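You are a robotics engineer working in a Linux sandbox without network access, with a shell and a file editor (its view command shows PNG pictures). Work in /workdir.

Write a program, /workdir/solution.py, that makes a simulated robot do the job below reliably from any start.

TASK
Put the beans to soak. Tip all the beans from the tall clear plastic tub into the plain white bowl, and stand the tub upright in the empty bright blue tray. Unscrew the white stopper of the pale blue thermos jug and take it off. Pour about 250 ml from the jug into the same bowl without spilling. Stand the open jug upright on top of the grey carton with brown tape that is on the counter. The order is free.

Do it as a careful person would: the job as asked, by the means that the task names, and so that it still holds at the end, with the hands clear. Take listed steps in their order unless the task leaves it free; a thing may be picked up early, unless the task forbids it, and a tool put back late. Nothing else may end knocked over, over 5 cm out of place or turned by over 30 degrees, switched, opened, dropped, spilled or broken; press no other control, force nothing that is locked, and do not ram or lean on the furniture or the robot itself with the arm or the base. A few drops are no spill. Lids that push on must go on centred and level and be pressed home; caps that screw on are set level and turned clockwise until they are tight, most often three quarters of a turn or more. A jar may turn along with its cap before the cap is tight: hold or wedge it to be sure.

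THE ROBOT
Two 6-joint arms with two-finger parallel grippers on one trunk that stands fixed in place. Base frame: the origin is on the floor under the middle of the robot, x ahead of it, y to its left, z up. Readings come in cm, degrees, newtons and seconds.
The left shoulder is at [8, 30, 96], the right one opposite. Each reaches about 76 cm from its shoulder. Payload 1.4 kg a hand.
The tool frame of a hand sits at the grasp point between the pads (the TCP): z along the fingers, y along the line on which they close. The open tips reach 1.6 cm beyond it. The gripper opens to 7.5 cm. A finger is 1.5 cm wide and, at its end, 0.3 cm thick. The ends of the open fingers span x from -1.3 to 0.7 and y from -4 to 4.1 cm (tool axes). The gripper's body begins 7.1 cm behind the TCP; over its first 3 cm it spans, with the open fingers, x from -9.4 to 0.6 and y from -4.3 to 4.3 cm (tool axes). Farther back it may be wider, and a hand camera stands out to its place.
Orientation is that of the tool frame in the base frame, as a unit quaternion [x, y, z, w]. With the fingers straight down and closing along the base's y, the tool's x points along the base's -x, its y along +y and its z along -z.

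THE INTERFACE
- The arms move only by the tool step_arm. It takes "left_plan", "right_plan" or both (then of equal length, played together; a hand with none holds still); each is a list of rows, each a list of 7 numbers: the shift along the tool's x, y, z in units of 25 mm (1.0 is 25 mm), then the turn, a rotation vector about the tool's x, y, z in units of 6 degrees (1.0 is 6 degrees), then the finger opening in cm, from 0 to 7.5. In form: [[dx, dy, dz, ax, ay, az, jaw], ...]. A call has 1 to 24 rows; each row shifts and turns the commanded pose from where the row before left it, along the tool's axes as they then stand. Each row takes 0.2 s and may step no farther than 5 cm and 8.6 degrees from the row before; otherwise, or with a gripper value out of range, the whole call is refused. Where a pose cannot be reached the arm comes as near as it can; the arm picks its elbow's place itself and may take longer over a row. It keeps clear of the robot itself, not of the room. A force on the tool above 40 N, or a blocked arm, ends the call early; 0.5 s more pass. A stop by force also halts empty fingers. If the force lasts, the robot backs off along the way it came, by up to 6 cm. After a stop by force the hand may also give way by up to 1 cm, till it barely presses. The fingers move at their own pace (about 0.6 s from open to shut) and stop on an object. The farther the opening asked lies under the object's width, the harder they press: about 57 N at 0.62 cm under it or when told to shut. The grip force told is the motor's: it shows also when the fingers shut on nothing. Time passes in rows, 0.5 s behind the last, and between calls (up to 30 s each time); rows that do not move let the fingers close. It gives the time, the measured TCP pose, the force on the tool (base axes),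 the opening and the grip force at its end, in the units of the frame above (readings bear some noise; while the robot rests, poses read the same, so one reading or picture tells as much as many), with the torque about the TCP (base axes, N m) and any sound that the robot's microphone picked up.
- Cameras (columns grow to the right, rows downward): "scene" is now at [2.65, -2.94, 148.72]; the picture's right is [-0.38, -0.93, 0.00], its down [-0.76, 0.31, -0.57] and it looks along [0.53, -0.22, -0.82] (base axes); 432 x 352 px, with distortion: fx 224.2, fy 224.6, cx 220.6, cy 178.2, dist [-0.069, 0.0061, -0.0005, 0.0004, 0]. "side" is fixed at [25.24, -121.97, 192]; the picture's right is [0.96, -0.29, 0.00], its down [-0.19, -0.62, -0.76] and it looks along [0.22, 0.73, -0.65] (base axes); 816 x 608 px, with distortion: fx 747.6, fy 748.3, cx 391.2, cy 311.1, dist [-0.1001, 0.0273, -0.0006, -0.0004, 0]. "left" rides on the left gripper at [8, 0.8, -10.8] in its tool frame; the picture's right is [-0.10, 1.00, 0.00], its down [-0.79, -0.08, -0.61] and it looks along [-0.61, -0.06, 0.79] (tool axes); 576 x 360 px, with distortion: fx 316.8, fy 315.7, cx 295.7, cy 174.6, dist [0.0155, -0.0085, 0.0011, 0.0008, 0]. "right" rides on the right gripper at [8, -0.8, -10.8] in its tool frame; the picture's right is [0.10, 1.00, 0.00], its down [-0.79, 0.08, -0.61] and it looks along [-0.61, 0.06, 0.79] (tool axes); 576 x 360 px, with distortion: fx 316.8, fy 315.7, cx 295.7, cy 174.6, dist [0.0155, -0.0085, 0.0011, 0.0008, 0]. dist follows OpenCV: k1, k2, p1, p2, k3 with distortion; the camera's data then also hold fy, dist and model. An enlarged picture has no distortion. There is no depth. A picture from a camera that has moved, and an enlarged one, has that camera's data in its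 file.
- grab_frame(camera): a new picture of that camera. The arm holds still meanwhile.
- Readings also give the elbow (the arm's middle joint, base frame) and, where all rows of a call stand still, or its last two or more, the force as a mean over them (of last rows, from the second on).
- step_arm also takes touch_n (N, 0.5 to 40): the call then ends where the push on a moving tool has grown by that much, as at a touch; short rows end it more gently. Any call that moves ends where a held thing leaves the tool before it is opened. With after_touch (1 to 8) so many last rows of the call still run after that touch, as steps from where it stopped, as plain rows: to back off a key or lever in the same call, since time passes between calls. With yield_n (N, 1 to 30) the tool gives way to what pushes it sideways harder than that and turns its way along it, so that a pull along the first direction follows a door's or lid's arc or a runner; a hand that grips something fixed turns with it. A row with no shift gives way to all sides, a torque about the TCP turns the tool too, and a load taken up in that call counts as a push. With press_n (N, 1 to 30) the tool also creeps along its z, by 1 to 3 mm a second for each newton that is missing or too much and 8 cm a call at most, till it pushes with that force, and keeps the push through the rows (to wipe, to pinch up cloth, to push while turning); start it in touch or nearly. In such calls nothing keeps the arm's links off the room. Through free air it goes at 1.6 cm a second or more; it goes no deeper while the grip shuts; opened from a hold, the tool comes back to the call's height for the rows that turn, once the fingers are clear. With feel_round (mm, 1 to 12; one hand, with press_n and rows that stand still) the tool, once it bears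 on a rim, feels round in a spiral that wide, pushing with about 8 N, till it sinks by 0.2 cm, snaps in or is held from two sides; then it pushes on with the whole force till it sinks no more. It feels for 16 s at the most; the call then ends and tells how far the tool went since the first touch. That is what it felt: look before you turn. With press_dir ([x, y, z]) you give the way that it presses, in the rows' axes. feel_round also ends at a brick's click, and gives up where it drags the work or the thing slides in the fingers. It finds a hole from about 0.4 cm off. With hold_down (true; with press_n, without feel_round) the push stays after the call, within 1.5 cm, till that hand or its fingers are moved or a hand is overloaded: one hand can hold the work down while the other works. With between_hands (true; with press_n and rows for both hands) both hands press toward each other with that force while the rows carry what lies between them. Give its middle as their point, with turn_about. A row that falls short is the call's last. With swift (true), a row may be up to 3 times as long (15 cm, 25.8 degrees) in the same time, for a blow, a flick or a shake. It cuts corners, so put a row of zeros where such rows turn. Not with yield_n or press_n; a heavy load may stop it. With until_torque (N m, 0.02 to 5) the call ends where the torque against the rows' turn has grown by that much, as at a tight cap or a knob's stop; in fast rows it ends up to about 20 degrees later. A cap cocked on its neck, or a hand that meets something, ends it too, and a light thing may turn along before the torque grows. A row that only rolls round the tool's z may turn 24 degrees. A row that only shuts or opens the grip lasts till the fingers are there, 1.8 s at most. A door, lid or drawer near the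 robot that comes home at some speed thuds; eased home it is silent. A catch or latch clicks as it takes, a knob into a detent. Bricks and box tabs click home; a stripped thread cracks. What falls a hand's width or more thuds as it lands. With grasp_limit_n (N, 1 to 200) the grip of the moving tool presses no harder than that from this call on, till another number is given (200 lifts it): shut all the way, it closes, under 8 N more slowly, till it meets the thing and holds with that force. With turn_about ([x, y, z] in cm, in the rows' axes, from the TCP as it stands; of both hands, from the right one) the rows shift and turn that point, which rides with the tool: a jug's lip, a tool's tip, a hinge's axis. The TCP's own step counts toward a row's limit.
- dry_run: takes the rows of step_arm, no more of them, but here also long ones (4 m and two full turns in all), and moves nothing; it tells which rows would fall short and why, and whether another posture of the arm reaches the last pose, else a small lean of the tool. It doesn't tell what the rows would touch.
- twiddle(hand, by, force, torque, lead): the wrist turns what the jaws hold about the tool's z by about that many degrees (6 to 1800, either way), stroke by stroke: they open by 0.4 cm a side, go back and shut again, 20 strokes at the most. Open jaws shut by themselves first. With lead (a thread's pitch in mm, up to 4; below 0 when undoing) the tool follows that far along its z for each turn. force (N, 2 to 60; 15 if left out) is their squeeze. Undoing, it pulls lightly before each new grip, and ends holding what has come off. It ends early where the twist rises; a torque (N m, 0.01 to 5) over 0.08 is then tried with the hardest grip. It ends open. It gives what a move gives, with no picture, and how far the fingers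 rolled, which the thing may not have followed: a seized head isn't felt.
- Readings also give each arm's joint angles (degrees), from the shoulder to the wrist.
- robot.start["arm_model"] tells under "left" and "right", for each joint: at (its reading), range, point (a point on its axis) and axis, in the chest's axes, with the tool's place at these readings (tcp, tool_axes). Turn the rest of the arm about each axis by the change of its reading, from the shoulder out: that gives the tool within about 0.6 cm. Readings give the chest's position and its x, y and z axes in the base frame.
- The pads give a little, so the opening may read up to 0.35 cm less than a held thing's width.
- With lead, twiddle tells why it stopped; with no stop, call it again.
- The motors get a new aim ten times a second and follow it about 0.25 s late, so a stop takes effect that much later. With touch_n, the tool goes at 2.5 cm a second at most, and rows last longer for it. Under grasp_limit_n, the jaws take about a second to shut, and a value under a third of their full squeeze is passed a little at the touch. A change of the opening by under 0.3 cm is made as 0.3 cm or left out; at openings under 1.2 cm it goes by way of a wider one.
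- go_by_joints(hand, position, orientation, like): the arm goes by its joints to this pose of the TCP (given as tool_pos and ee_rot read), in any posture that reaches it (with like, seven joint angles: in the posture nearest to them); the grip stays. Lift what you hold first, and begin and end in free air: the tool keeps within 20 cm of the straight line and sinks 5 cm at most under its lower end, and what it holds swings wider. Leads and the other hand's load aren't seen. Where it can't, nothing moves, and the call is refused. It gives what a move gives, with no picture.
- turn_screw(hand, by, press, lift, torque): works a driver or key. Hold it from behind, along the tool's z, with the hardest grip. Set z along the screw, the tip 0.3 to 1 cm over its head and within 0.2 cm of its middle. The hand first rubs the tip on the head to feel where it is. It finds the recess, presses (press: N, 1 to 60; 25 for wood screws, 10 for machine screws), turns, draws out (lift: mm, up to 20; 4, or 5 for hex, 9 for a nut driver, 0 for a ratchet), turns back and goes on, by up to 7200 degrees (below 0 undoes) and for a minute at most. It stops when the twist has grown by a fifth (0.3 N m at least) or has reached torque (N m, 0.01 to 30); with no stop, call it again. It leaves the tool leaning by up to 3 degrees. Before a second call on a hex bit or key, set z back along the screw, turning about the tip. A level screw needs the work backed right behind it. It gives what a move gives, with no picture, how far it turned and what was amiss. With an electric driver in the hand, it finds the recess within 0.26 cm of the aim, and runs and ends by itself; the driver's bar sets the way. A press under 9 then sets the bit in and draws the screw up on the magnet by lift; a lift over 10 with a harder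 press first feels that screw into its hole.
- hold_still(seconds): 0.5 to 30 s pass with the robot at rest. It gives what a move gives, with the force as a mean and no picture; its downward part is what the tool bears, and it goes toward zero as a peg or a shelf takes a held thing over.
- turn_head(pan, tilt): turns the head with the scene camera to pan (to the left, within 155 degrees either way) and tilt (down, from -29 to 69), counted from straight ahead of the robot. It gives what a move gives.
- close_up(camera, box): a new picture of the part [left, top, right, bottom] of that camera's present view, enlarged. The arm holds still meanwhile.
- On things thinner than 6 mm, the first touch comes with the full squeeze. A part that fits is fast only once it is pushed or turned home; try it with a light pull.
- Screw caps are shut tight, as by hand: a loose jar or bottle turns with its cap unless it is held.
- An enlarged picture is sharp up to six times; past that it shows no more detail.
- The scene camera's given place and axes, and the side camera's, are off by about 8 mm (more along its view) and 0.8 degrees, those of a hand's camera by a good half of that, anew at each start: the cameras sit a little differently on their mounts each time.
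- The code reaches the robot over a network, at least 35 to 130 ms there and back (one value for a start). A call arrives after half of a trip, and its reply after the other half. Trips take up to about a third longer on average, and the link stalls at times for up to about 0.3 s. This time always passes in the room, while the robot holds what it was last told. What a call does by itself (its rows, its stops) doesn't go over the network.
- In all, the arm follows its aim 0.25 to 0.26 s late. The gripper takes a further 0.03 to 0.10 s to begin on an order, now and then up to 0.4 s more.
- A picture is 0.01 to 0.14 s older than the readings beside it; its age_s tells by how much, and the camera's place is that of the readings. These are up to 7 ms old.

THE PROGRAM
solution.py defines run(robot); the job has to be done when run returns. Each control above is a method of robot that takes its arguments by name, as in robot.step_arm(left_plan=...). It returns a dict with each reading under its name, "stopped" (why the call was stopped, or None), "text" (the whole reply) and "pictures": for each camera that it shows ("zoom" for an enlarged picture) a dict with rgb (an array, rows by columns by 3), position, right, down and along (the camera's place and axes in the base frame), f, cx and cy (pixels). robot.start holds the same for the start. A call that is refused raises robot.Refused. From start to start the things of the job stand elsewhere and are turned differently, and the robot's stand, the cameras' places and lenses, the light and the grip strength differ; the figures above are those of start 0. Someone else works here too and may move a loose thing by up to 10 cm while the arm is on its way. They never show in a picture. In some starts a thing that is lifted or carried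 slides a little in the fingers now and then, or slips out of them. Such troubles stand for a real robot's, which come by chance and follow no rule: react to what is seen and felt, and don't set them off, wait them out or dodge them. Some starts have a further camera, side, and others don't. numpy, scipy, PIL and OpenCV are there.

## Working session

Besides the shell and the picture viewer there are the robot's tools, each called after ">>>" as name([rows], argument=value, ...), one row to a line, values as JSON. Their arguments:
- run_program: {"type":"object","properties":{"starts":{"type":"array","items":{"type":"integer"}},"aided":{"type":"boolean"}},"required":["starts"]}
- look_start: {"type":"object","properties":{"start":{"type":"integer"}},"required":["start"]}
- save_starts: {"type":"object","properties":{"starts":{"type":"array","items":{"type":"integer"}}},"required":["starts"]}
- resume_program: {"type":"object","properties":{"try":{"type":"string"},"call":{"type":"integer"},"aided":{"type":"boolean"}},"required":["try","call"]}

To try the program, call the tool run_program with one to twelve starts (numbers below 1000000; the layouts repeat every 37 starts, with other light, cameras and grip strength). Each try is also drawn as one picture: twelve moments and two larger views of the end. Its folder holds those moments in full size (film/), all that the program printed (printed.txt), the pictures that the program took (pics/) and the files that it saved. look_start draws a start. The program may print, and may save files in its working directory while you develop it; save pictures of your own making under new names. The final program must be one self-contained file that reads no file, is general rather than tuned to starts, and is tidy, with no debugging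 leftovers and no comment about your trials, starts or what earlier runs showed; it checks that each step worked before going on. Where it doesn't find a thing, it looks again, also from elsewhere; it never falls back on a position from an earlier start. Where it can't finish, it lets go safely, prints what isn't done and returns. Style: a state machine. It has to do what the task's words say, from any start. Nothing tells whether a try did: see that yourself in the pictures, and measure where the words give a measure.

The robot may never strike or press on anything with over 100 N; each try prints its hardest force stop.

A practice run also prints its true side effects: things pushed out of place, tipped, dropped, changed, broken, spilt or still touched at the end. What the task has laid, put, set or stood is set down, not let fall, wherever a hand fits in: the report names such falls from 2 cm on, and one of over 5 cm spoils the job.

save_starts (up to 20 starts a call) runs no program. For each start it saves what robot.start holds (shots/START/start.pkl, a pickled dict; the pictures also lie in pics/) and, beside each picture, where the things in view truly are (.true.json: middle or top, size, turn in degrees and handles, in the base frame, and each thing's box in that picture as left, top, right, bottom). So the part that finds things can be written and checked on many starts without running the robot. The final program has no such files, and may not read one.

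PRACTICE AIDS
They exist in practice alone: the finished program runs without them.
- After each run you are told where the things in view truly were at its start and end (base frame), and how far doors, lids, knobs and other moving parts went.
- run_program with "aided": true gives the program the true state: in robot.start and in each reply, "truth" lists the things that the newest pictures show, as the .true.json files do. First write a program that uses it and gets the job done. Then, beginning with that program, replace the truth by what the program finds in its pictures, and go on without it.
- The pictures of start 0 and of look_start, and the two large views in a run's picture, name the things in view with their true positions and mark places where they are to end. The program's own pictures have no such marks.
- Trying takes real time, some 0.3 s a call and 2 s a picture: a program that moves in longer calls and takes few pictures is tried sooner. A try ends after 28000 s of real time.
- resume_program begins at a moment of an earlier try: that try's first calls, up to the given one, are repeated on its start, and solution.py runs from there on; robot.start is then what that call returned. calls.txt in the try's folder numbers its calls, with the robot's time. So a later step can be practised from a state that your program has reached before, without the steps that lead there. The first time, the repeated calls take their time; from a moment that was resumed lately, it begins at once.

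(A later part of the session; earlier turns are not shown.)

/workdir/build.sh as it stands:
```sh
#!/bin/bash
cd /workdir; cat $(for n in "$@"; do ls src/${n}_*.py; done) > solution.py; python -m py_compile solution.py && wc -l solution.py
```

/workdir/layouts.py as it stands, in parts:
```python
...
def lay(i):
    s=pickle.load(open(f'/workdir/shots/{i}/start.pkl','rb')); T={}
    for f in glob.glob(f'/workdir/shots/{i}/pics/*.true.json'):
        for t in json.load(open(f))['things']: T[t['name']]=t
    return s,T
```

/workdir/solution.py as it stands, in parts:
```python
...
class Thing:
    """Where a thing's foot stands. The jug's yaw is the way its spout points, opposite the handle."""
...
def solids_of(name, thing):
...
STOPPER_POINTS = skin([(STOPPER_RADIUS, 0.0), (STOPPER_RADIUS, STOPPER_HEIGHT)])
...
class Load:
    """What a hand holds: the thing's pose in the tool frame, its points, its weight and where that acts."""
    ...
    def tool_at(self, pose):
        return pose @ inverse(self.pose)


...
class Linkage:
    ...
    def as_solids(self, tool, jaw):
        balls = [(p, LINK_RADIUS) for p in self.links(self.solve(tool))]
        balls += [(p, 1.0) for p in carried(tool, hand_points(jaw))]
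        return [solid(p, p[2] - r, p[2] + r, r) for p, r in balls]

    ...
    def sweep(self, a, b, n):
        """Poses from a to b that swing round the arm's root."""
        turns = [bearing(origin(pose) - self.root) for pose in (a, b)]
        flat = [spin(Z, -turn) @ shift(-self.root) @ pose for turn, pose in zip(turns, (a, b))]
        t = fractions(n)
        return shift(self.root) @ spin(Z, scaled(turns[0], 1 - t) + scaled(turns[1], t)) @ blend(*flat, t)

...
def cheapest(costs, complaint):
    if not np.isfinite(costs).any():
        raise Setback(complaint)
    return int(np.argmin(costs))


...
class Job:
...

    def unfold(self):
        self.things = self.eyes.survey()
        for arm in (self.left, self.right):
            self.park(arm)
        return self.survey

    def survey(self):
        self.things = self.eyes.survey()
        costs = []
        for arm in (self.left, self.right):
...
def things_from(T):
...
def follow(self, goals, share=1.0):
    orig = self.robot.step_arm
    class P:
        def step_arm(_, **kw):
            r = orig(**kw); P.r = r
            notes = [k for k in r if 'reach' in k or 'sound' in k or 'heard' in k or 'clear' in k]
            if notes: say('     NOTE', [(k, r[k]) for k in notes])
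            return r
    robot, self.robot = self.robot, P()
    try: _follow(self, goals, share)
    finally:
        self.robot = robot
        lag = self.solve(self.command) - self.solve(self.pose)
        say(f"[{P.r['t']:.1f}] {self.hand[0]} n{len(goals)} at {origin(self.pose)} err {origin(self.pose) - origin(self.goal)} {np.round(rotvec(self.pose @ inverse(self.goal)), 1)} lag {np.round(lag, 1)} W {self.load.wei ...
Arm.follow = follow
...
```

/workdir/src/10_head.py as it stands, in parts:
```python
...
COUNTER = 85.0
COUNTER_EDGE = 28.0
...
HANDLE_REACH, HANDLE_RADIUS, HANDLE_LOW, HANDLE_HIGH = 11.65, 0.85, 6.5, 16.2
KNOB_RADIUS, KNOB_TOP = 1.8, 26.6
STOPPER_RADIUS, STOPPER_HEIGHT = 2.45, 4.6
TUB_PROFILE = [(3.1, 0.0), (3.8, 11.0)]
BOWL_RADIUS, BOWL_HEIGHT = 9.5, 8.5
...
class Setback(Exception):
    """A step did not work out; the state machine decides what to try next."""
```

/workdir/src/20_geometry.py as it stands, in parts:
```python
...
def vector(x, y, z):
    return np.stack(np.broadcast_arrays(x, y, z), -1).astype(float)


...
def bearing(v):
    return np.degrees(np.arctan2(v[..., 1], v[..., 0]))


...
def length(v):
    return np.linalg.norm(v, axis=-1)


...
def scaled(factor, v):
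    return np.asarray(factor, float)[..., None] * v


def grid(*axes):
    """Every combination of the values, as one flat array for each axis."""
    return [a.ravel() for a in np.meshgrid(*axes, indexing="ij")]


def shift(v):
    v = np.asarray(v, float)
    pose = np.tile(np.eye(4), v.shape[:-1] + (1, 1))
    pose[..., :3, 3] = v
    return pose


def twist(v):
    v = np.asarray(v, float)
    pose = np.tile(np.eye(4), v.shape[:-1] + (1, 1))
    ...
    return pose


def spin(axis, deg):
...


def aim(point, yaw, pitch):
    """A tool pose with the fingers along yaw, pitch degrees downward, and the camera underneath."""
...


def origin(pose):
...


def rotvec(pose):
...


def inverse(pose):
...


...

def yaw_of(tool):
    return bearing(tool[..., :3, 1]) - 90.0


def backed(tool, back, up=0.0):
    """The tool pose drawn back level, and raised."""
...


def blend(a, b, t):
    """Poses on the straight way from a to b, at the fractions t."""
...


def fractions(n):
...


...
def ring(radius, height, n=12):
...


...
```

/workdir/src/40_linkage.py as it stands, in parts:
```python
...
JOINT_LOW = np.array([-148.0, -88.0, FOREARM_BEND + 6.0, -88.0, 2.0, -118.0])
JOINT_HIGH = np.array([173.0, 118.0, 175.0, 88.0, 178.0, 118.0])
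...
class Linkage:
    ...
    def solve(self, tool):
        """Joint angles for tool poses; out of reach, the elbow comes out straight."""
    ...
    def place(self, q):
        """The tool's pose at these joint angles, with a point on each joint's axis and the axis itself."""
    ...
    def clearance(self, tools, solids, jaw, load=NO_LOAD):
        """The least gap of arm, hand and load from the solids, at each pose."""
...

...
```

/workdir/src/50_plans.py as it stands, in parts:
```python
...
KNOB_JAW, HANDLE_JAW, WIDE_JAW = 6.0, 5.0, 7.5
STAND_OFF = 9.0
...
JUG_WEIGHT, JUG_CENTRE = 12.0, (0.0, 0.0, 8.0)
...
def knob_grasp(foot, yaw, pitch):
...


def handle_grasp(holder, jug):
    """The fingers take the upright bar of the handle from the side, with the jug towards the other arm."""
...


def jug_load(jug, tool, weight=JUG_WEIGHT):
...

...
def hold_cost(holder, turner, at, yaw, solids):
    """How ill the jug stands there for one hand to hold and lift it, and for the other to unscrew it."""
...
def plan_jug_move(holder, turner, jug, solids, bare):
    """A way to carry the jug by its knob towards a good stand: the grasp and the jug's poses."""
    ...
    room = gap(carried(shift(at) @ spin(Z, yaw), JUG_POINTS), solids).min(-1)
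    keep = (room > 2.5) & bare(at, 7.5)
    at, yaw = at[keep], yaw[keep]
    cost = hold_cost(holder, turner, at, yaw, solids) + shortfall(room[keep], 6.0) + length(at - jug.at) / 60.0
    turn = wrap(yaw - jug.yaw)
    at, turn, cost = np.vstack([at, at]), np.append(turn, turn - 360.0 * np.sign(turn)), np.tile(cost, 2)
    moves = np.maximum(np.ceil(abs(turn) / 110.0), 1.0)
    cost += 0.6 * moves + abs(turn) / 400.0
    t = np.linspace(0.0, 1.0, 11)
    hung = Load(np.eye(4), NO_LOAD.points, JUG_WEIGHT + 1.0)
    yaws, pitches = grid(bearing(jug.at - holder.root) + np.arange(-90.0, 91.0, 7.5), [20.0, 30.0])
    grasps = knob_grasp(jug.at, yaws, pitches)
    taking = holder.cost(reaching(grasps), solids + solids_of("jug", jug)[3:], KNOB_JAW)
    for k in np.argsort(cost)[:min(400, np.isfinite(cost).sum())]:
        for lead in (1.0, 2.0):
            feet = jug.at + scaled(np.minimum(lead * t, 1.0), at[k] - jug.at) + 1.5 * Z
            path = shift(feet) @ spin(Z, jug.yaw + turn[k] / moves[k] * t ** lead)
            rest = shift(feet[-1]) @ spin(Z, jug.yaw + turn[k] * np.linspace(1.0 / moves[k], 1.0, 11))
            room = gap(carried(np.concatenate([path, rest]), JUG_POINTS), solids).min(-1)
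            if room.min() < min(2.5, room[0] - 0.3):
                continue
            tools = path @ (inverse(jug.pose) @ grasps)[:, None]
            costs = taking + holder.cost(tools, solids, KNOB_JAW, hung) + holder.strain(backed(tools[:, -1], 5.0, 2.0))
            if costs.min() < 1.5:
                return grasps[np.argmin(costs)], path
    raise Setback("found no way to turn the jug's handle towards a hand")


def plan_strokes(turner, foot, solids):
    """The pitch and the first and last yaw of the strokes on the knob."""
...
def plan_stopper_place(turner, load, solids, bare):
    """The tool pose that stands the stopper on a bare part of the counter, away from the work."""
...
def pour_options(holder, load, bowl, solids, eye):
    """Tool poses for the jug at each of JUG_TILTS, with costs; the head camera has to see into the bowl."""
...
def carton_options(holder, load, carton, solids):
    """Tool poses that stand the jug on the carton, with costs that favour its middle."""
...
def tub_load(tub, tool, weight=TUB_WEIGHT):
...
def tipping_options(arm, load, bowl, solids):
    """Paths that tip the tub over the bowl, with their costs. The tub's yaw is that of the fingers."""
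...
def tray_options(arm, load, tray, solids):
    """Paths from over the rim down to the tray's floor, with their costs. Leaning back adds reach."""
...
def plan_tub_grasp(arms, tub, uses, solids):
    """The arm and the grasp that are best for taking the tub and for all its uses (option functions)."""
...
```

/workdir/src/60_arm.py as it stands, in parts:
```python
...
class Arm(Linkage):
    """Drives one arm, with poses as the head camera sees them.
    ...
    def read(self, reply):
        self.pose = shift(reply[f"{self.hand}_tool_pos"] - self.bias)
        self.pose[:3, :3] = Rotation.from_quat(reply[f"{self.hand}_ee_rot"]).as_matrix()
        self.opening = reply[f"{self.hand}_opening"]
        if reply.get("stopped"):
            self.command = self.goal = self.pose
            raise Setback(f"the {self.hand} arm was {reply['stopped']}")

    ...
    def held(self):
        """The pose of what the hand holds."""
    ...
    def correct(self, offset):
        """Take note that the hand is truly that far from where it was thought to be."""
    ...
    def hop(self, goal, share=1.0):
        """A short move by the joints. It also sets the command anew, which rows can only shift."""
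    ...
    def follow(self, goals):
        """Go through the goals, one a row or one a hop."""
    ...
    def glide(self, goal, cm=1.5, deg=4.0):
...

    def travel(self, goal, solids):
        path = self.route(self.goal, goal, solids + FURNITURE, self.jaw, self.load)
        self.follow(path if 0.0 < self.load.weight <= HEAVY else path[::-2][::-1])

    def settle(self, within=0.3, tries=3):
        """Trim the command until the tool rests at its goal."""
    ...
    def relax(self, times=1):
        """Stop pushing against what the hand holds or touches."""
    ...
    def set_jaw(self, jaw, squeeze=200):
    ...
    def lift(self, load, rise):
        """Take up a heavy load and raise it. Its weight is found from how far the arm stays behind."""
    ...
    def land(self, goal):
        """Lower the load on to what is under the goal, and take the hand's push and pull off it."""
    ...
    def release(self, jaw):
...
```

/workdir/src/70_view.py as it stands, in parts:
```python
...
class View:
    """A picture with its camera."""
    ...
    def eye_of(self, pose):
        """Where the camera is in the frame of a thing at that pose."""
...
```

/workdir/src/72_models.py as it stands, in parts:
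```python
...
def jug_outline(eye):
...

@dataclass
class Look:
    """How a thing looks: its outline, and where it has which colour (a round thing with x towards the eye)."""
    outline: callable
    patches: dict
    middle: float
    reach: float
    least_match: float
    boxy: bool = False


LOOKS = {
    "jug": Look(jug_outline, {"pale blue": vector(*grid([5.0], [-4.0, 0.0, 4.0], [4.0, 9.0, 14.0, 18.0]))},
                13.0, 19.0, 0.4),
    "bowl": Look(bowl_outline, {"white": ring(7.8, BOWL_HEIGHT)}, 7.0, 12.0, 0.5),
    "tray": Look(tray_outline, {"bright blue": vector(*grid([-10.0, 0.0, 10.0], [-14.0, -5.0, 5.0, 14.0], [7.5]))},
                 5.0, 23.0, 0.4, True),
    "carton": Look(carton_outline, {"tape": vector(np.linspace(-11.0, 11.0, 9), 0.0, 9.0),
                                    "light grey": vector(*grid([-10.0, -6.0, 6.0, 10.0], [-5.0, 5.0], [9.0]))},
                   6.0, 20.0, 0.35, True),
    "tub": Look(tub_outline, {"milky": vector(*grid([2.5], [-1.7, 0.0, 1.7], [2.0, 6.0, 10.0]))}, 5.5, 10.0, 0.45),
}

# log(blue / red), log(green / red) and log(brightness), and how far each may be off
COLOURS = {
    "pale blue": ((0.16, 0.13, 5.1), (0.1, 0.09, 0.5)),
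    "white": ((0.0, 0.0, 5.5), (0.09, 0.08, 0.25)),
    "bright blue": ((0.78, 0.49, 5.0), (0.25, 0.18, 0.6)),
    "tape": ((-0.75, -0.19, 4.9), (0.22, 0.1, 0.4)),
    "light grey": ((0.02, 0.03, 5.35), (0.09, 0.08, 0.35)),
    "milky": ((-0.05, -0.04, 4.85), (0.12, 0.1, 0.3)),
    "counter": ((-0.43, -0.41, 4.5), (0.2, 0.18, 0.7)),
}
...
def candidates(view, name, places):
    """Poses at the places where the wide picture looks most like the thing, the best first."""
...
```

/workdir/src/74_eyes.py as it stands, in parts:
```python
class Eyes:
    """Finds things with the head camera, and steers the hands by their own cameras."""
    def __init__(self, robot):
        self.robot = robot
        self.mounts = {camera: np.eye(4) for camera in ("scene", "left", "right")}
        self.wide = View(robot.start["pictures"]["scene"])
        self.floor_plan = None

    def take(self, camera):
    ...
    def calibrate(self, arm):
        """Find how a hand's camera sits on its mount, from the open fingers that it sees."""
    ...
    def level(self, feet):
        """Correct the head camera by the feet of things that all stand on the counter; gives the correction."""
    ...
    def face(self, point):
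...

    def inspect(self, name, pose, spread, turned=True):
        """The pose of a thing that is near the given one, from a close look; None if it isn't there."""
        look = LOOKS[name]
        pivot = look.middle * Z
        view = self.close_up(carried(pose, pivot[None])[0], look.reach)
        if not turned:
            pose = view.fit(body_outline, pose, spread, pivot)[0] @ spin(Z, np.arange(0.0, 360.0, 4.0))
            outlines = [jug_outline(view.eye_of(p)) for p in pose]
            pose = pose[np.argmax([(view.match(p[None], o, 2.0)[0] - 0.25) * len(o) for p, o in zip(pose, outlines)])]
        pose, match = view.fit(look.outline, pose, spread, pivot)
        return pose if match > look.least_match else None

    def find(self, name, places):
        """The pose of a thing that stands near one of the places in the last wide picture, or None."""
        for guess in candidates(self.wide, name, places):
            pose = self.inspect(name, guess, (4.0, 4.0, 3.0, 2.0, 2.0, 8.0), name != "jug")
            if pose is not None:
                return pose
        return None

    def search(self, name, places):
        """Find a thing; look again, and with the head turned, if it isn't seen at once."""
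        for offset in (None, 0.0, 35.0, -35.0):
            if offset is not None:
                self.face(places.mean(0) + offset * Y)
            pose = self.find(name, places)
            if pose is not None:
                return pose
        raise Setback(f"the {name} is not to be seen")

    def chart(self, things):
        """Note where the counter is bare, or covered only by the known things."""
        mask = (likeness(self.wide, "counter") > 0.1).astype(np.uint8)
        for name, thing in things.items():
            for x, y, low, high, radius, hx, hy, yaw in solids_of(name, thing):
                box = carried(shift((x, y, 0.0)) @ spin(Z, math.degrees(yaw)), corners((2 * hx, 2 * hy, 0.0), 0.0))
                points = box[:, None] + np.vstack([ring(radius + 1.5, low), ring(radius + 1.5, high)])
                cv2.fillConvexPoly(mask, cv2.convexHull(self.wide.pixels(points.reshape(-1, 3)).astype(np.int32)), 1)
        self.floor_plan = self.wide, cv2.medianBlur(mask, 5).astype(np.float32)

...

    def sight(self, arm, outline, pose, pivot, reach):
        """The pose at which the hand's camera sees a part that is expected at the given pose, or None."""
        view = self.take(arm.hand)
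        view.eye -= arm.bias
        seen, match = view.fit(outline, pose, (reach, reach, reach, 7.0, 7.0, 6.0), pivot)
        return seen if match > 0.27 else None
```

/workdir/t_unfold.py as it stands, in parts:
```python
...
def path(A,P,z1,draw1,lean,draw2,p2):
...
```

```bash
cd /workdir && cat >> t_unfold.py <<'E'
print()
for par in [(101,0,0,0,45),(97,0,0,0,45),(97,0,0,0,35),(96,0,0,2,35),(96,0,0,4,35),(96,0,0,-2,35),(95,0,0,0,30),(94,0,0,0,35),(93,0,0,0,35)]:
    bad=[];dev=0
    for i,A,P,S in L:
        p=np.concatenate(path(A,P,*par)); p2=A.place(np.clip(A.solve(p),JOINT_LOW,JOINT_HIGH))[0]; dev=max(dev,length(origin(p2)-origin(p)).max()); p=p2
        c0=A.clearance(P[None],S,7.5)[0]; c=A.clearance(p,S,7.5).min()
        if c<min(c0-.2,4): bad.append(f'{i}{A.hand[0]}:{c0:.1f}>{c:.1f}')
    print(par,bad,round(dev,1))
E
python t_unfold.py | tail -9
```

```text
(101, 0, 0, 0, 45) ['10l:3.2>2.5'] 6.5
(97, 0, 0, 0, 45) ['10l:3.2>2.8'] 5.9
(97, 0, 0, 0, 35) ['10l:3.2>2.8'] 5.9
(96, 0, 0, 2, 35) ['10l:3.2>2.7', '20l:3.7>3.4', '33l:4.1>3.8'] 5.7
(96, 0, 0, 4, 35) ['10l:3.2>2.7', '20l:3.7>3.2', '33l:4.1>3.8'] 5.7
(96, 0, 0, -2, 35) ['10l:3.2>2.7'] 5.7
(95, 0, 0, 0, 30) ['20l:3.7>3.4', '33l:4.1>3.8'] 5.0
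(94, 0, 0, 0, 35) ['20l:3.7>3.4', '33l:4.1>3.8'] 2.4
(93, 0, 0, 0, 35) ['20l:3.7>3.4', '33l:4.1>3.8'] 0.7
```

```bash
cd /workdir && python - <<'E'
import re
p='src/74_eyes.py'; s=open(p).read()
a=s.index('    def inspect('); b=s.index('    def chart(')
s=s[:a]+'''    def inspect(self, name, pose, spread, turned=True):
        """The pose of a thing that is near the given one, from a close look, and how much it beats the least match."""
        look = LOOKS[name]
        view = self.close_up(placed(pose, look.middle), look.reach)
        if not turned:
            pose = view.fit(body_outline, pose, spread, look.middle)[0] @ spin(Z, np.arange(0.0, 360.0, 4.0))
            outlines = [jug_outline(view.eye_of(p)) for p in pose]
            pose = pose[np.argmax([(view.match(p[None], o, 2.0)[0] - 0.25) * len(o) for p, o in zip(pose, outlines)])]
        pose, match = view.fit(look.outline, pose, spread, look.middle)
        return pose, match - look.least_match

    def search(self, name, places):
        """The pose of a thing that stands near one of the places. Looks again, with the head turned, if need be."""
        for offset in (None, 0.0, 35.0, -35.0):
            if offset is None:
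                self.glance()
            else:
                self.face(places.mean(0) + offset * Y)
            fits = [self.inspect(name, guess, (4.0, 4.0, 3.0, 2.0, 2.0, 8.0), name != "jug")
                    for guess in list(candidates(self.wide, name, places))]
            pose, surplus = max(fits, key=lambda fit: fit[1], default=(None, -1.0))
            if surplus > 0:
                return pose
        raise Setback(f"the {name} is not to be seen")

    def standing(self, name, pose, floor=COUNTER):
        """The thing seen at that pose, moved along the line of sight until it stands on the floor."""
        middle = LOOKS[name].middle
        ray = placed(pose, middle) - self.wide.eye
        at = self.wide.eye + ray * (floor + middle[2] - self.wide.eye[2]) / ray[2] - middle
        return Thing(at, float(bearing(pose[:3, 0])))

'''+s[b:]
a=s.index('    def sight(')
s=s[:a]+'''    def sight(self, arm, part, pose, reach):
        """The pose at which the hand's camera sees the part of a thing that is expected at the given pose."""
        view = self.take(arm.hand)
        view.eye -= arm.bias
        seen, match = view.fit(part.outline, pose, (reach, reach, reach, 7.0, 7.0, 6.0), part.middle)
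        if match < part.least_match:
            raise Setback(f"the {arm.hand} hand does not see what it reaches for")
        return seen


'''
open(p,'w').write(s)

p='src/72_models.py'; s=open(p).read()
a=s.index('@dataclass\nclass Look'); b=s.index('# log(blue / red)')
s=s[:a]+'''@dataclass
class Part:
    """An outline to be fitted, the point that it is turned about, and the least match that counts."""
    outline: callable
    middle: np.ndarray
    least_match: float


@dataclass
class Look(Part):
    """How a whole thing looks: its size, and where it has which colour (a round thing with x towards the eye)."""
    reach: float
    patches: dict
    boxy: bool = False


PARTS = {"knob": Part(top_outline, 24.0 * Z, 0.27),
         "handle": Part(handle_outline, vector(-HANDLE_REACH, 0.0, 11.0), 0.27),
         "tub": Part(tub_outline, 5.5 * Z, 0.2)}
LOOKS = {
    "jug": Look(jug_outline, 13.0 * Z, 0.35, 19.0,
                {"pale blue": vector(*grid([5.0], [-4.0, 0.0, 4.0], [4.0, 9.0, 14.0, 18.0]))}),
    "bowl": Look(bowl_outline, BOWL_HEIGHT * Z, 0.35, 14.0, {"white": ring(7.8, BOWL_HEIGHT)}),
    "tray": Look(tray_outline, 7.0 * Z, 0.3, 24.0,
                 {"bright blue": vector(*grid([-10.0, 0.0, 10.0], [-14.0, -5.0, 5.0, 14.0], [7.5]))}, True),
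    "carton": Look(carton_outline, 8.0 * Z, 0.25, 20.0,
                   {"tape": vector(np.linspace(-11.0, 11.0, 9), 0.0, 9.0),
                    "light grey": vector(*grid([-10.0, -6.0, 6.0, 10.0], [-5.0, 5.0], [9.0]))}, True),
    "tub": Look(tub_outline, 5.5 * Z, 0.3, 11.0, {"milky": vector(*grid([2.5], [-1.7, 0.0, 1.7], [2.0, 6.0, 10.0]))}),
}

'''+s[b:]
open(p,'w').write(s)

p='src/20_geometry.py'; s=open(p).read()
s=s.replace('''def yaw_of(tool):''','''def placed(pose, point):
    return pose[..., :3, :3] @ point + origin(pose)


def yaw_of(tool):''')
open(p,'w').write(s)

p='src/60_arm.py'; s=open(p).read()
s=s.replace('''    def travel(self''','''    def unfold(self):
        """Leave the start for home by a way that rises before it turns, as the things are not known yet."""
        at = origin(self.pose)
        top = aim((at[0], at[1], 119.0), bearing(at - self.root), 35.0)
        raised = shift(max(COUNTER + 8.5 - at[2], 0.1) * Z) @ self.pose
        self.follow(np.concatenate([blend(self.pose, raised, fractions(3)), blend(raised, top, fractions(12)),
                                    self.sweep(top, shift(7.0 * Z) @ self.home, 14), [self.home]]))

    def travel(self''')
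open(p,'w').write(s)
E
cat > src/80_job.py <<'E'
# ---------------------------------------------------------------- the job

PLACES = vector(*grid(np.arange(COUNTER_EDGE + 2.0, 101.0, 1.5), np.arange(-90.0, 75.0, 1.5), [COUNTER]))
GRIPS = {"knob": (3.0, 4.2), "handle": (1.2, 2.2), "tub": (5.2, 7.3)}      # openings that tell of a good grip


class Job:
    """The state machine. Each state does one step, checks it, and returns the next state."""

    def __init__(self, robot):
        self.arms = Arm(robot, "left"), Arm(robot, "right")
        self.holder = self.turner = self.tipper = None
        self.eyes = Eyes(robot)
        self.things = {}

    # ------------------------------------------------------------ shared moves

    def solids(self, arm, *skip):
        """What the arm has to keep clear of: the things but those named, and the other arm."""
        found = [s for name, thing in self.things.items() if name not in skip for s in solids_of(name, thing)]
        for other in self.arms:
            if other is not arm and not other.parked:
                found += other.as_solids(other.pose, other.opening)
        return found

    def park(self, arm):
        if not arm.parked:
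            arm.trim = np.zeros(6)
            arm.travel(arm.home, self.solids(arm))

    def locate(self, name):
        """Find a thing anew round the place where it was."""
        near = PLACES[length(PLACES - self.things[name].at) < 15.0]
        self.things[name] = self.eyes.standing(name, self.eyes.search(name, near))
        return self.things[name]

    def steer(self, arm, part, thing, reach):
        """Correct the arm by where its own camera sees the part."""
        seen = self.eyes.sight(arm, PARTS[part], thing.pose, reach)
        arm.correct(placed(thing.pose, PARTS[part].middle) - placed(seen, PARTS[part].middle))

    def watch(self, arm, name):
        """Correct the arm and its load by where the head camera sees that load."""
        seen, surplus = self.eyes.inspect(name, arm.held, (3.5, 3.5, 3.5, 9.0, 9.0, 9.0))
        if surplus < 0:
            raise Setback(f"the {name} is not seen in the hand")
        grip = origin(arm.pose)
        turned = shift(grip) @ twist(rotvec(seen @ inverse(arm.held))) @ shift(-grip) @ arm.held
        arm.load.pose = inverse(arm.pose) @ turned
        arm.correct(placed(seen, LOOKS[name].middle) - placed(turned, LOOKS[name].middle))

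    def close_in(self, arm, part, thing, grasp, jaw, rise=1.0):
        """Bring the open hand to the grasp, steering by its own camera."""
        arm.jaw = jaw
        arm.travel(backed(grasp, STAND_OFF, rise), self.solids(arm))
        for back, reach in ((4.0, 4.5), (0.0, 2.0)):
            arm.settle(0.4, 2)
            self.steer(arm, part, thing, reach)
            arm.glide(backed(grasp, back), 1.2)
        self.line_up(arm, part, thing, grasp)

    def line_up(self, arm, part, thing, grasp):
        for _ in range(3):
            arm.settle()
            self.steer(arm, part, thing, 1.5)
            if length(origin(arm.pose) - origin(grasp)) < 0.5:
                return
            arm.hop(grasp)

    def grip(self, arm, part, squeeze=200):
        arm.set_jaw(0.0, squeeze)
        self.check_grip(arm, part)

    def check_grip(self, arm, part):
        if not GRIPS[part][0] < arm.opening < GRIPS[part][1]:
            raise Setback(f"the {arm.hand} hand has no good grip on the {part}")

    # ------------------------------------------------------------ states

    def unfold(self):
        for arm in self.arms:
            self.eyes.calibrate(arm)
            arm.unfold()
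        return self.survey

    def survey(self):
        poses = {name: self.eyes.search(name, PLACES) for name in LOOKS}
        correction = self.eyes.level(origin(np.stack(list(poses.values()))))
        self.things = {name: self.eyes.standing(name, correction @ pose) for name, pose in poses.items()}
        self.eyes.chart(self.things)
        costs = []
        for arm in self.arms:
            load = jug_load(np.eye(4), handle_grasp(arm, np.eye(4)), JUG_WEIGHT + 1.0)
            solids = self.solids(arm, "jug")
            costs.append(pour_options(arm, load, self.things["bowl"], solids, self.eyes.wide.eye)[1].min()
                         + carton_options(arm, replace(load, weight=10.5), self.things["carton"], solids)[1].min())
        self.holder, self.turner = self.arms[::1 if costs[0] < costs[1] + 0.3 else -1]
        return self.turn_jug

    def turn_jug(self):
        """Carry the jug by its knob until one hand can take its handle and the other its stopper."""
        arm, jug, solids = self.holder, self.things["jug"], self.solids(self.holder, "jug")
        if hold_cost(arm, self.turner, jug.at[None], np.array([jug.yaw]), solids)[0] < 1.2:
            return self.hold_jug
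        grasp, path = plan_jug_move(arm, self.turner, jug, solids, self.eyes.bare)
        self.close_in(arm, "knob", jug, grasp, KNOB_JAW)
        self.grip(arm, "knob")
        arm.relax()
        arm.lift(jug_load(jug.pose, arm.pose, 10.0), 2.5)
        tools = arm.load.tool_at(path)
        for tool in tools[1:]:
            arm.glide(shift(2.5 * Z) @ tool, 3.0, 6.0)
        self.check_grip(arm, "knob")
        arm.land(tools[-1])
        self.things["jug"] = Thing(origin(path[-1]), bearing(path[-1][:3, 0]))
        arm.release(WIDE_JAW)
        arm.glide(backed(arm.goal, 5.0, 3.0))
        self.park(arm)
        self.locate("jug")
        return self.turn_jug

    def hold_jug(self):
        arm, jug = self.holder, self.things["jug"]
        self.close_in(arm, "handle", jug, handle_grasp(arm, jug.pose), HANDLE_JAW)
        self.grip(arm, "handle")
        arm.relax(3)
        return self.unscrew

    def unscrew(self):
        """Turn the stopper stroke by stroke, pulling on it, until it comes up."""
        arm, jug = self.turner, self.things["jug"]
        pitch, first, last = plan_strokes(arm, jug.at, self.solids(arm, "jug") + solids_of("jug", jug)[3:])
        start, turned = (first + last) / 2, 0.0
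        self.close_in(arm, "knob", jug, knob_grasp(jug.at, start, pitch), WIDE_JAW)
        while turned < 1200.0:
            self.grip(arm, "knob")
            arm.relax()
            gripped, t = arm.pose, fractions(math.ceil((last - start) / 6.0))
            stopper = shift(jug.at + (KNOB_TOP - STOPPER_HEIGHT + turned * THREAD) * Z)
            turning = shift(jug.at + scaled(2.5 * t, Z)) @ spin(Z, t * (last - start)) @ shift(-jug.at)
            arm.follow(turning @ gripped)
            self.check_grip(arm, "knob")
            if origin(arm.pose)[2] - origin(gripped)[2] > 1.3:
                arm.load = Load(inverse(gripped) @ stopper, STOPPER_POINTS)
                return self.stow_stopper
            turned += last - start
            start = first
            arm.relax(2)
            arm.release(WIDE_JAW)
            foot = jug.at + turned * THREAD * Z
            arm.follow(knob_grasp(foot + 3.0 * Z, np.linspace(last, first, 13)[[0, *range(13)]], pitch))
            arm.settle(0.4, 2)
            self.steer(arm, "knob", jug, 2.0)
            arm.glide(knob_grasp(foot, first, pitch), 1.0)
            self.line_up(arm, "knob", jug, arm.goal)
        raise Setback("the stopper does not come loose")

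    def stow_stopper(self):
        arm = self.turner
        arm.glide(shift(4.0 * Z) @ arm.goal, 0.8)
        self.check_grip(arm, "knob")
        goal = plan_stopper_place(arm, arm.load, self.solids(arm), self.eyes.bare)
        arm.travel(backed(goal, 0.0, 5.0), self.solids(arm))
        self.check_grip(arm, "knob")
        arm.land(goal)
        self.things["stopper"] = Thing(origin(arm.held) * (1, 1, 0) + COUNTER * Z)
        arm.release(WIDE_JAW)
        arm.glide(backed(arm.goal, 4.0, 4.0))
        self.park(arm)
        return self.pour_water

    def pour_water(self):
        arm, bowl = self.holder, self.locate("bowl")
        arm.lift(jug_load(self.things.pop("jug").pose, arm.pose, 10.0), 3.0)
        self.watch(arm, "jug")
        paths, costs = pour_options(arm, arm.load, bowl, self.solids(arm), self.eyes.wide.eye)
        vessel = paths[cheapest(costs, "the jug does not reach the bowl")] @ arm.load.pose
        arm.travel(arm.load.tool_at(vessel[0]), self.solids(arm))
        arm.settle(0.5, 2)
        pour_experiment(self, arm, vessel)
        return self.place_jug

    def place_jug(self):
        arm, carton = self.holder, self.things["carton"]
        tools, costs = carton_options(arm, arm.load, carton, self.solids(arm))
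        goal = tools[cheapest(costs, "the jug does not reach the carton")] @ arm.load.pose
        arm.travel(arm.load.tool_at(shift(5.0 * Z) @ goal), self.solids(arm))
        for _ in range(2):
            arm.settle(0.5, 2)
            self.watch(arm, "jug")
            arm.glide(arm.load.tool_at(shift(3.5 * Z) @ goal), 3.0, 6.0)
        arm.land(arm.load.tool_at(goal))
        self.things["jug"] = Thing(origin(goal), bearing(arm.held[:3, 0]))
        arm.release(HANDLE_JAW)
        arm.glide(backed(arm.goal, STAND_OFF), 1.0)
        self.park(arm)
        self.eyes.inspect("jug", goal, (3.0, 3.0, 2.0, 3.0, 3.0, 10.0))
        return self.take_tub

    def take_tub(self):
        tub, bowl, tray = (self.locate(name) for name in ("tub", "bowl", "tray"))
        solids = self.solids(None, "tub")
        uses = [lambda arm, load: tipping_options(arm, load, bowl, solids),
                lambda arm, load: tray_options(arm, load, tray, solids)]
        arm, grasp = plan_tub_grasp(self.arms, tub, uses, solids)
        self.tipper = arm
        self.close_in(arm, "tub", tub, grasp, WIDE_JAW, 2.0)
        self.grip(arm, "tub", 20)
        arm.relax()
        arm.load = tub_load(shift(self.things.pop("tub").at) @ spin(Z, yaw_of(arm.pose)), arm.pose)
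        arm.glide(backed(arm.goal, 0.0, 5.0), 1.0)
        self.check_grip(arm, "tub")
        return self.tip_beans

    def tip_beans(self):
        arm = self.tipper
        paths, costs = tipping_options(arm, arm.load, self.things["bowl"], self.solids(arm))
        path = paths[cheapest(costs, "the tub does not reach the bowl")]
        arm.travel(path[0], self.solids(arm))
        arm.settle(0.4, 2)
        tip_experiment(self, arm, path)
        arm.load.weight = 0.3
        arm.follow(blend(path[:0:-1], path[-2::-1], fractions(2)).reshape(-1, 4, 4))
        return self.place_tub

    def place_tub(self):
        arm = self.tipper
        paths, costs = tray_options(arm, arm.load, self.things["tray"], self.solids(arm))
        path = paths[cheapest(costs, "the tub does not reach the tray")]
        arm.travel(path[0], self.solids(arm))
        arm.settle(0.4, 2)
        self.eyes.inspect("tub", arm.held, (3.5, 3.5, 3.5, 9.0, 9.0, 9.0))
        arm.glide(path[1])
        arm.land(path[2])
        self.things["tub"] = Thing(origin(arm.held))
        arm.release(WIDE_JAW)
        arm.glide(backed(arm.goal, 6.0, 3.0), 1.0)
        self.park(arm)
        self.eyes.inspect("tub", self.things["tub"].pose, (3.5, 3.5, 3.5, 9.0, 9.0, 9.0))
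        return None

    def run(self):
        state = self.unfold
        while state:
            state = state()


def run(robot):
    Job(robot).run()
E
sed -i 's/^STOPPER_RADIUS, STOPPER_HEIGHT = 2.45, 4.6/STOPPER_RADIUS, STOPPER_HEIGHT = 2.45, 4.6\nTHREAD = 0.4 \/ 360.0                                    # the stopper rises that much for each degree/' src/10_head.py
sed -i 's/    t = np.linspace(0.0, 1.0, 11)/    t = np.linspace(0.0, 1.0, 11)/; s/feet = jug.at + scaled(np.minimum(lead \* t, 1.0), at\[k\] - jug.at) + 1.5 \* Z/feet = jug.at + scaled(np.minimum(lead * t, 1.0), at[k] - jug.at)/; s/            tools = path @ (inverse(jug.pose) @ grasps)\[:, None\]/            tools = shift(2.0 * Z) @ path @ (inverse(jug.pose) @ grasps)[:, None]/' src/50_plans.py
cat > src/96_aided.py <<'E'


import pickle, traceback, time, os
np.set_printoptions(precision=1, suppress=True, linewidth=220)
LOG = open('log.txt', 'w', buffering=1)
def say(*a): print(*a, file=LOG)
JOB = []; LAST = {}
def tr(r): return {t['name']: t for t in r.get('truth') or []}
TRUE = {'jug': 'thermos jug', 'knob': 'thermos jug', 'handle': 'thermos jug', 'tub': 'bean tub', 'bowl': 'noodle bowl', 'tray': 'blue tray', 'carton': 'spare straw carton'}
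def brief(*names):
    return ' '.join(f"{n.split()[-1]} {t.get('centre', t.get('top'))} y{t.get('yaw', 0):.0f} t{t.get('tilt', 0)}" for n, t in LAST['T'].items() if n in names)
def keep(tag, **extra):
    keep.n = getattr(keep, 'n', 0) + 1
    os.makedirs('data', exist_ok=True)
    r = LAST['pic']; cam, pic = next(iter(r['pictures'].items())); pic = dict(pic); rgb = pic.pop('rgb')
    pic['png'] = cv2.imencode('.png', rgb)[1].tobytes()
    job = JOB[0]
    pickle.dump(dict(tag=tag, pic=pic, truth=r.get('truth'), mount=job.eyes.mounts[LAST['cam']], t=LAST.get('t'),
                     arms={a.hand: dict(pose=a.pose, bias=a.bias, opening=a.opening, load=a.load.pose, weight=a.load.weight) for a in job.arms},
                     things={n: (t.at, t.yaw) for n, t in job.things.items()}, **extra), open(f'data/{keep.n:03d}_{tag}.pkl', 'wb'))
    return keep.n
class Spy:
    def __init__(self, robot): self.robot = robot; self.start = robot.start; self.Refused = robot.Refused; self.n = 0
    def __getattr__(self, name):
        f = getattr(self.robot, name)
        def call(**kw):
            r = f(**kw); self.n += 1; LAST['n'] = self.n
            if 't' in r: LAST['t'] = r['t']
            if name in ('grab_frame', 'close_up'): LAST.update(pic=r, cam=kw['camera'], T=tr(r))
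            notes = [(k, r[k]) for k in r if 'reach' in k or 'sound' in k or 'heard' in k or 'clear' in k or 'micro' in k]
            if notes: say('     NOTE', self.n, name, notes, r.get('left_joint angles'), r.get('right_joint angles'))
            return r
        return call
DEPTH = [0]
def logged(name):
    f = getattr(Arm, name)
    def g(self, *a, **k):
        DEPTH[0] += 1
        try: return f(self, *a, **k)
        finally:
            DEPTH[0] -= 1
            if not DEPTH[0]:
                say(f" [{LAST.get('n')} {LAST.get('t', 0):.0f}] {self.hand[0]} {name} at {origin(self.pose)} err {origin(self.pose) - origin(self.goal)} {np.round(rotvec(self.pose @ inverse(self.goal)))} W {self.load.weight:.1f} op {self.opening}")
    setattr(Arm, name, g)
for _n in ('hop', 'follow', 'glide', 'travel', 'settle', 'relax', 'set_jaw', 'lift', 'land', 'unfold'): logged(_n)
_fit = View.fit
def fit(self, *a, **k):
    out = _fit(self, *a, **k); LAST['fit'] = out; return out
View.fit = fit
def tilt_of(p): return np.degrees(np.arccos(np.clip(p[2, 2], -1, 1)))
_inspect = Eyes.inspect
def inspect(self, name, pose, spread, turned=True):
    out = _inspect(self, name, pose, spread, turned); p, m = LAST['fit']
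    th = things_from(LAST['T']).get(name)
    n = keep('zoom_' + name, guess=pose, seen=p, match=m)
    say(f'   #{n} inspect {name} m{m:.2f} {origin(p)} y{bearing(p[:3, 0]):.0f} t{tilt_of(p):.1f} guess {origin(p) - origin(pose)} t{tilt_of(pose):.1f} true', f'{th.at} y{th.yaw:.0f} t{LAST["T"][TRUE[name]].get("tilt")}' if th else '')
    return out
Eyes.inspect = inspect
_standing = Eyes.standing
def standing(self, name, pose, floor=COUNTER):
    out = _standing(self, name, pose, floor); say('   standing', name, out.at, round(out.yaw)); return out
Eyes.standing = standing
_sight = Eyes.sight
def sight(self, arm, part, pose, reach):
    name = [k for k, v in PARTS.items() if v is part][0]
    try: return _sight(self, arm, part, pose, reach)
    finally:
        p, m = LAST['fit']; n = keep(f'{arm.hand}_{name}', guess=pose, seen=p, match=m)
        R = spin(Z, -yaw_of(arm.pose))[:3, :3]
        say(f'   #{n} sight {name} m{m:.2f} off {R @ (placed(p, part.middle) - placed(pose, part.middle))} rot {np.round(R @ rotvec(p @ inverse(pose)))} bias {arm.bias}', brief(TRUE[name], 'thermos stopper'))
Eyes.sight = sight
_glance = Eyes.glance
def glance(self):
    _glance(self); keep('wide')
Eyes.glance = glance
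def water(job, arm):
    job.eyes.close_up(job.things['bowl'].at + 5 * Z, 11.0)
    say('   #%d water' % keep('water'), 'tilt read %.1f' % tilt_of(arm.held), brief('thermos jug', 'bean tub'))
def pour_experiment(job, arm, vessel):
    def at(th):
        k = min(int((th - 45) // 5), len(vessel) - 2); return arm.load.tool_at(blend(vessel[k], vessel[k + 1], np.array([(th - 45) / 5 - k]))[0])
    job.watch(arm, 'jug')
    for th in [50, 55, 60, 63, 66, 68, 70, 72, 74, 76, 78, 80, 82]:
        arm.hop(at(th))
        if th == 60: job.watch(arm, 'jug'); arm.hop(at(th))
        water(job, arm); water(job, arm)
    for t in np.arange(76, 44.9, -6): arm.hop(at(t))
    water(job, arm)
def tip_experiment(job, arm, path):
    job.eyes.inspect('tub', arm.held, (3.5, 3.5, 3.5, 9.0, 9.0, 9.0))
    for a, b in zip(path, path[1:]):
        arm.follow(blend(a, b, fractions(5)))
        job.eyes.take(arm.hand); keep(arm.hand + '_held'); water(job, arm)
    arm.follow([arm.goal] * 8)
    job.eyes.take(arm.hand); keep(arm.hand + '_held'); water(job, arm)
def run(robot):
    job = Job(Spy(robot)); JOB.append(job); state = job.unfold
    try:
        while state:
            say('==', state.__name__, LAST.get('n')); state = state()
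    except Exception:
        say(traceback.format_exc()); print(traceback.format_exc()[-300:])
E
cat > fake.py <<'E'
"""kinematic stand-in robot for catching plain bugs"""
import sys,os,numpy as np,pickle
from layouts import lay
os.makedirs('/tmp/fk',exist_ok=True); os.chdir('/tmp/fk')
exec(open('/workdir/solution.py').read())
class Robot:
    class Refused(Exception): pass
    def __init__(s,i):
        s.start,s.T=lay(i); s.t=0; s.p={}
        for h in('left','right'):
            T=shift(s.start[h+'_tool_pos']); T[:3,:3]=Rotation.from_quat(s.start[h+'_ee_rot']).as_matrix(); s.p[h]=T
        s.j={'left':7.5,'right':7.5}
    def rep(s):
        r=dict(t=s.t,stopped=None,truth=list(s.T.values()))
        for h,T in s.p.items():
            a=JOB[0].arms[h=='right']; T=a.goal
            r.update({h+'_tool_pos':(origin(T)+a.bias).tolist(),h+'_ee_rot':Rotation.from_matrix(T[:3,:3]).as_quat().tolist(),h+'_opening':s.j[h],h+'_wrist_force':[0,0,0]})
        return r
    def step_arm(s,left_plan=None,right_plan=None,**k):
        h='left' if left_plan else 'right'; rows=left_plan or right_plan; assert len(rows)<=24
        for r in rows:
            assert np.linalg.norm(r[:3])<=2 and np.linalg.norm(r[3:6])<=8.6/6; s.t+=.2; s.j[h]=r[6]
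        s.t+=.6; return s.rep()
    def go_by_joints(s,hand,position,orientation,like):
        s.t+=.9; s.pend=hand; r=s.rep(); f=sys._getframe(2); T=f.f_locals['goal']; a=f.f_locals['self']
        r.update({hand+'_tool_pos':(origin(T)+a.bias).tolist(),hand+'_ee_rot':Rotation.from_matrix(T[:3,:3]).as_quat().tolist()}); return r
    def turn_head(s,pan,tilt): return s.rep()
    def hold_still(s,seconds): s.t+=seconds; return s.rep()
    def grab_frame(s,camera): return dict(pictures={camera:s.start['pictures'][camera]},truth=list(s.T.values()))
    def close_up(s,camera,box): return dict(pictures={'zoom':s.start['pictures'][camera]},truth=list(s.T.values()))
r=Robot(int(sys.argv[1])); TH=things_from(r.T)
def ffit(self,model,pose,*a,**k):
    LAST['fit']=(pose,.9); return pose,.9
View.fit=ffit
Eyes.search=lambda self,name,places:(JOB[0].things.get(name) or TH[name]).pose
Job.check_grip=lambda *a:None
run(r); print(r.t,LAST['n'])
E
./build.sh 10 20 30 40 50 60 70 72 74 80 95 96 && time python fake.py 1 && grep == /tmp/fk/log.txt
```

```text
1470 solution.py
193.299999999998 201
== unfold None
== survey 4
== turn_jug 5
== hold_jug 5
== unscrew 15
== stow_stopper 24
== pour_water 38
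== place_jug 104
== take_tub 138
== tip_beans 147
== place_tub 184
real	0m2.226s
user	0m2.258s
sys	0m0.078s
```

>>> run_program(starts=[1,0,14], aided=true)

```text
start 1: the program ran to its end; ended at 98 s after 86 calls; force stops 0; side effects: thermos is still touched; picture: runs/016_start1/film.png
truly, at the start (base frame, cm): bean tub middle [50.7, -47.7, 90.5], turned -157.0 degrees; noodle bowl middle [50.1, -25.0, 89.2], turned -78.0 degrees; blue tray top [87.9, -25.4, 85.3], turned -83.0 degrees; thermos jug middle [43.3, 8.4, 97.1], turned 52.0 degrees; spare straw carton middle [73.7, 8.6, 89.5], turned -97.0 degrees; tool drawer middle [50.6, -53.8, 70.4], slid to 0.0 (shut 0.0, open 33.0); thermos stopper middle [41.5, 6.0, 109.3], turned 52.0 degrees; bag drawer middle [50.7, 54.0, 70.5], slid to 0.0 (shut 0.0, open 33.0); sponge middle [62.0, 53.0, 86.6]; kettle switch middle [61.6, -60.2, 88.8], turned to 0.0 degrees (shut 0.0, open 14.0); stock drawer middle [50.6, 2.7, 70.4], slid to 0.0 (shut 0.0, open 33.0); large preserved egg middle [48.8, 70.4, 92.5], turned -95.0 degrees; small preserved egg middle [53.7, 71.7, 87.2], turned 90.0 degrees; kettle middle [71.5, -61.3, 96.4], turned -110.0 degrees; kettle base middle [72.6, -58.3, 86.1], turned -110.0 degrees
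truly, at the end (base frame, cm): bean tub middle [50.7, -47.7, 90.5], turned -157.0 degrees; noodle bowl middle [50.1, -25.0, 89.2], turned -78.0 degrees; blue tray top [87.9, -25.4, 85.3], turned -83.0 degrees; thermos jug middle [46.1, 6.6, 97.1], turned 46.0 degrees; spare straw carton middle [73.7, 8.6, 89.5], turned -97.0 degrees; thermos stopper middle [44.1, 4.4, 109.6], turned -106.0 degrees; stock drawer middle [50.6, 2.7, 70.4], slid to 0.0 (shut 0.0, open 33.0); sponge middle [62.0, 53.0, 86.6]
truly, parts that move: tool drawer slides from 0 (shut) to 330 (open) mm: 0 at the start, 0 to 0 on the way, 0 at the end; bag drawer slides from 0 (shut) to 330 (open) mm: 0 at the start, 0 to 0 on the way, 0 at the end; kettle switch turns from 0 (shut) to 14 (open) degrees: 0 at the start, 0 to 0 on the way, 0 at the end; stock drawer slides from 0 (shut) to 330 (open) mm: 0 at the start, 0 to 0 on the way, 0 at the end; large egg box lid turns from 0 (shut) to 170 (open) degrees: -0 at the start, -0 to -0 on the way, -0 at the end
in sight
    try: return _sight(self, arm, part, pose, reach)
                ~~~~~~^^^^^^^^^^^^^^^^^^^^^^^^^^^^^^
  File "solution.py", line 1107, in sight
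    raise Setback(f"the {arm.hand} hand does not see what it reaches for")
<run_path>.Setback: the right hand does not see what it reaches for

start 0: the program ran to its end; ended at 267 s after 243 calls; force stops 0; side effects: thermos is still touched; picture: runs/016_start0/film.png
truly, at the start (base frame, cm): bean tub middle [39.2, -58.2, 90.5], turned 23.0 degrees; noodle bowl middle [48.4, -33.1, 89.2], turned -16.0 degrees; blue tray top [86.9, -23.8, 85.3], turned 86.0 degrees; thermos jug middle [45.4, 3.0, 97.1], turned 108.0 degrees; spare straw carton middle [67.1, 8.0, 89.5], turned -101.0 degrees; bag drawer middle [50.7, 54.0, 70.5], slid to 0.0 (shut 0.0, open 33.0); sponge middle [62.0, 53.0, 86.6]; tool drawer middle [50.6, -53.8, 70.4], slid to 0.0 (shut 0.0, open 33.0); stock drawer middle [50.6, 2.7, 70.4], slid to 0.0 (shut 0.0, open 33.0); thermos stopper middle [46.3, 0.2, 109.3], turned 108.0 degrees; kettle switch middle [61.6, -60.2, 88.8], turned to 0.0 degrees (shut 0.0, open 14.0)
truly, at the end (base frame, cm): bean tub middle [39.2, -58.2, 90.5], turned 23.0 degrees; noodle bowl middle [48.4, -33.1, 89.2], turned -16.0 degrees; blue tray top [86.9, -23.8, 85.3], turned 86.0 degrees; thermos jug middle [43.7, 0.2, 97.1], turned -11.0 degrees; spare straw carton middle [67.1, 8.0, 89.5], turned -101.0 degrees; thermos stopper middle [40.8, 0.8, 109.7], turned 32.0 degrees; stock drawer middle [50.6, 2.7, 70.4], slid to 0.0 (shut 0.0, open 33.0); blue tray middle [86.9, -23.8, 88.7], turned 86.0 degrees
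truly, parts that move: bag drawer slides from 0 (shut) to 330 (open) mm: 0 at the start, 0 to 0 on the way, 0 at the end; tool drawer slides from 0 (shut) to 330 (open) mm: 0 at the start, 0 to 0 on the way, 0 at the end; stock drawer slides from 0 (shut) to 330 (open) mm: 0 at the start, 0 to 0 on the way, 0 at the end; kettle switch turns from 0 (shut) to 14 (open) degrees: 0 at the start, 0 to 0 on the way, 0 at the end; large egg box lid turns from 0 (shut) to 170 (open) degrees: -0 at the start, -0 to -0 on the way, -0 at the end
 in sight
    try: return _sight(self, arm, part, pose, reach)
                ~~~~~~^^^^^^^^^^^^^^^^^^^^^^^^^^^^^^
  File "solution.py", line 1107, in sight
    raise Setback(f"the {arm.hand} hand does not see what it reaches for")
<run_path>.Setback: the left hand does not see what it reaches for

start 14: the program ran to its end; ended at 225 s after 214 calls; force stops 0; side effects: thermos is still touched; picture: runs/016_start14/film.png
truly, at the start (base frame, cm): bean tub middle [37.0, -28.8, 90.5], turned 117.0 degrees; noodle bowl middle [42.8, -7.5, 89.2], turned -153.0 degrees; blue tray top [79.4, -7.9, 85.3], turned -171.0 degrees; thermos jug middle [44.3, 18.2, 97.1], turned -135.0 degrees; spare straw carton middle [70.9, 38.1, 89.5], turned 57.0 degrees; kettle switch middle [61.6, -40.2, 88.8], turned to 0.0 degrees (shut 0.0, open 14.0); tool drawer middle [50.6, -33.8, 70.4], slid to 0.0 (shut 0.0, open 33.0); kettle base middle [72.6, -38.3, 86.1], turned -110.0 degrees; kettle middle [71.5, -41.3, 96.4], turned -110.0 degrees; thermos stopper middle [46.4, 20.3, 109.3], turned -135.0 degrees; stock drawer middle [50.6, 22.7, 70.4], slid to 0.0 (shut 0.0, open 33.0); kettle lid middle [72.5, -38.7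, 106.5], turned to -0.0 degrees (shut 0.0, open 82.0); blue tray middle [79.4, -7.9, 88.7], turned -171.0 degrees
truly, at the end (base frame, cm): bean tub middle [37.0, -28.8, 90.5], turned 117.0 degrees; noodle bowl middle [42.8, -7.5, 89.2], turned -153.0 degrees; blue tray top [79.4, -7.9, 85.3], turned -171.0 degrees; thermos jug middle [48.0, 18.3, 97.1], turned 42.0 degrees; spare straw carton middle [74.1, 32.4, 89.5], turned 56.0 degrees; thermos stopper middle [45.8, 16.3, 109.5], turned -93.0 degrees; stock drawer middle [50.6, 22.7, 70.4], slid to 0.0 (shut 0.0, open 33.0); blue tray middle [79.4, -7.9, 88.7], turned -171.0 degrees
truly, parts that move: kettle switch turns from 0 (shut) to 14 (open) degrees: 0 at the start, 0 to 0 on the way, 0 at the end; tool drawer slides from 0 (shut) to 330 (open) mm: 0 at the start, 0 to 0 on the way, 0 at the end; stock drawer slides from 0 (shut) to 330 (open) mm: 0 at the start, 0 to 0 on the way, 0 at the end; kettle lid turns from 0 (shut) to 82 (open) degrees: -0 at the start, -0 to -0 on the way, -0 at the end
in sight
    try: return _sight(self, arm, part, pose, reach)
                ~~~~~~^^^^^^^^^^^^^^^^^^^^^^^^^^^^^^
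  File "solution.py", line 1107, in sight
    raise Setback(f"the {arm.hand} hand does not see what it reaches for")
<run_path>.Setback: the right hand does not see what it reaches for
```

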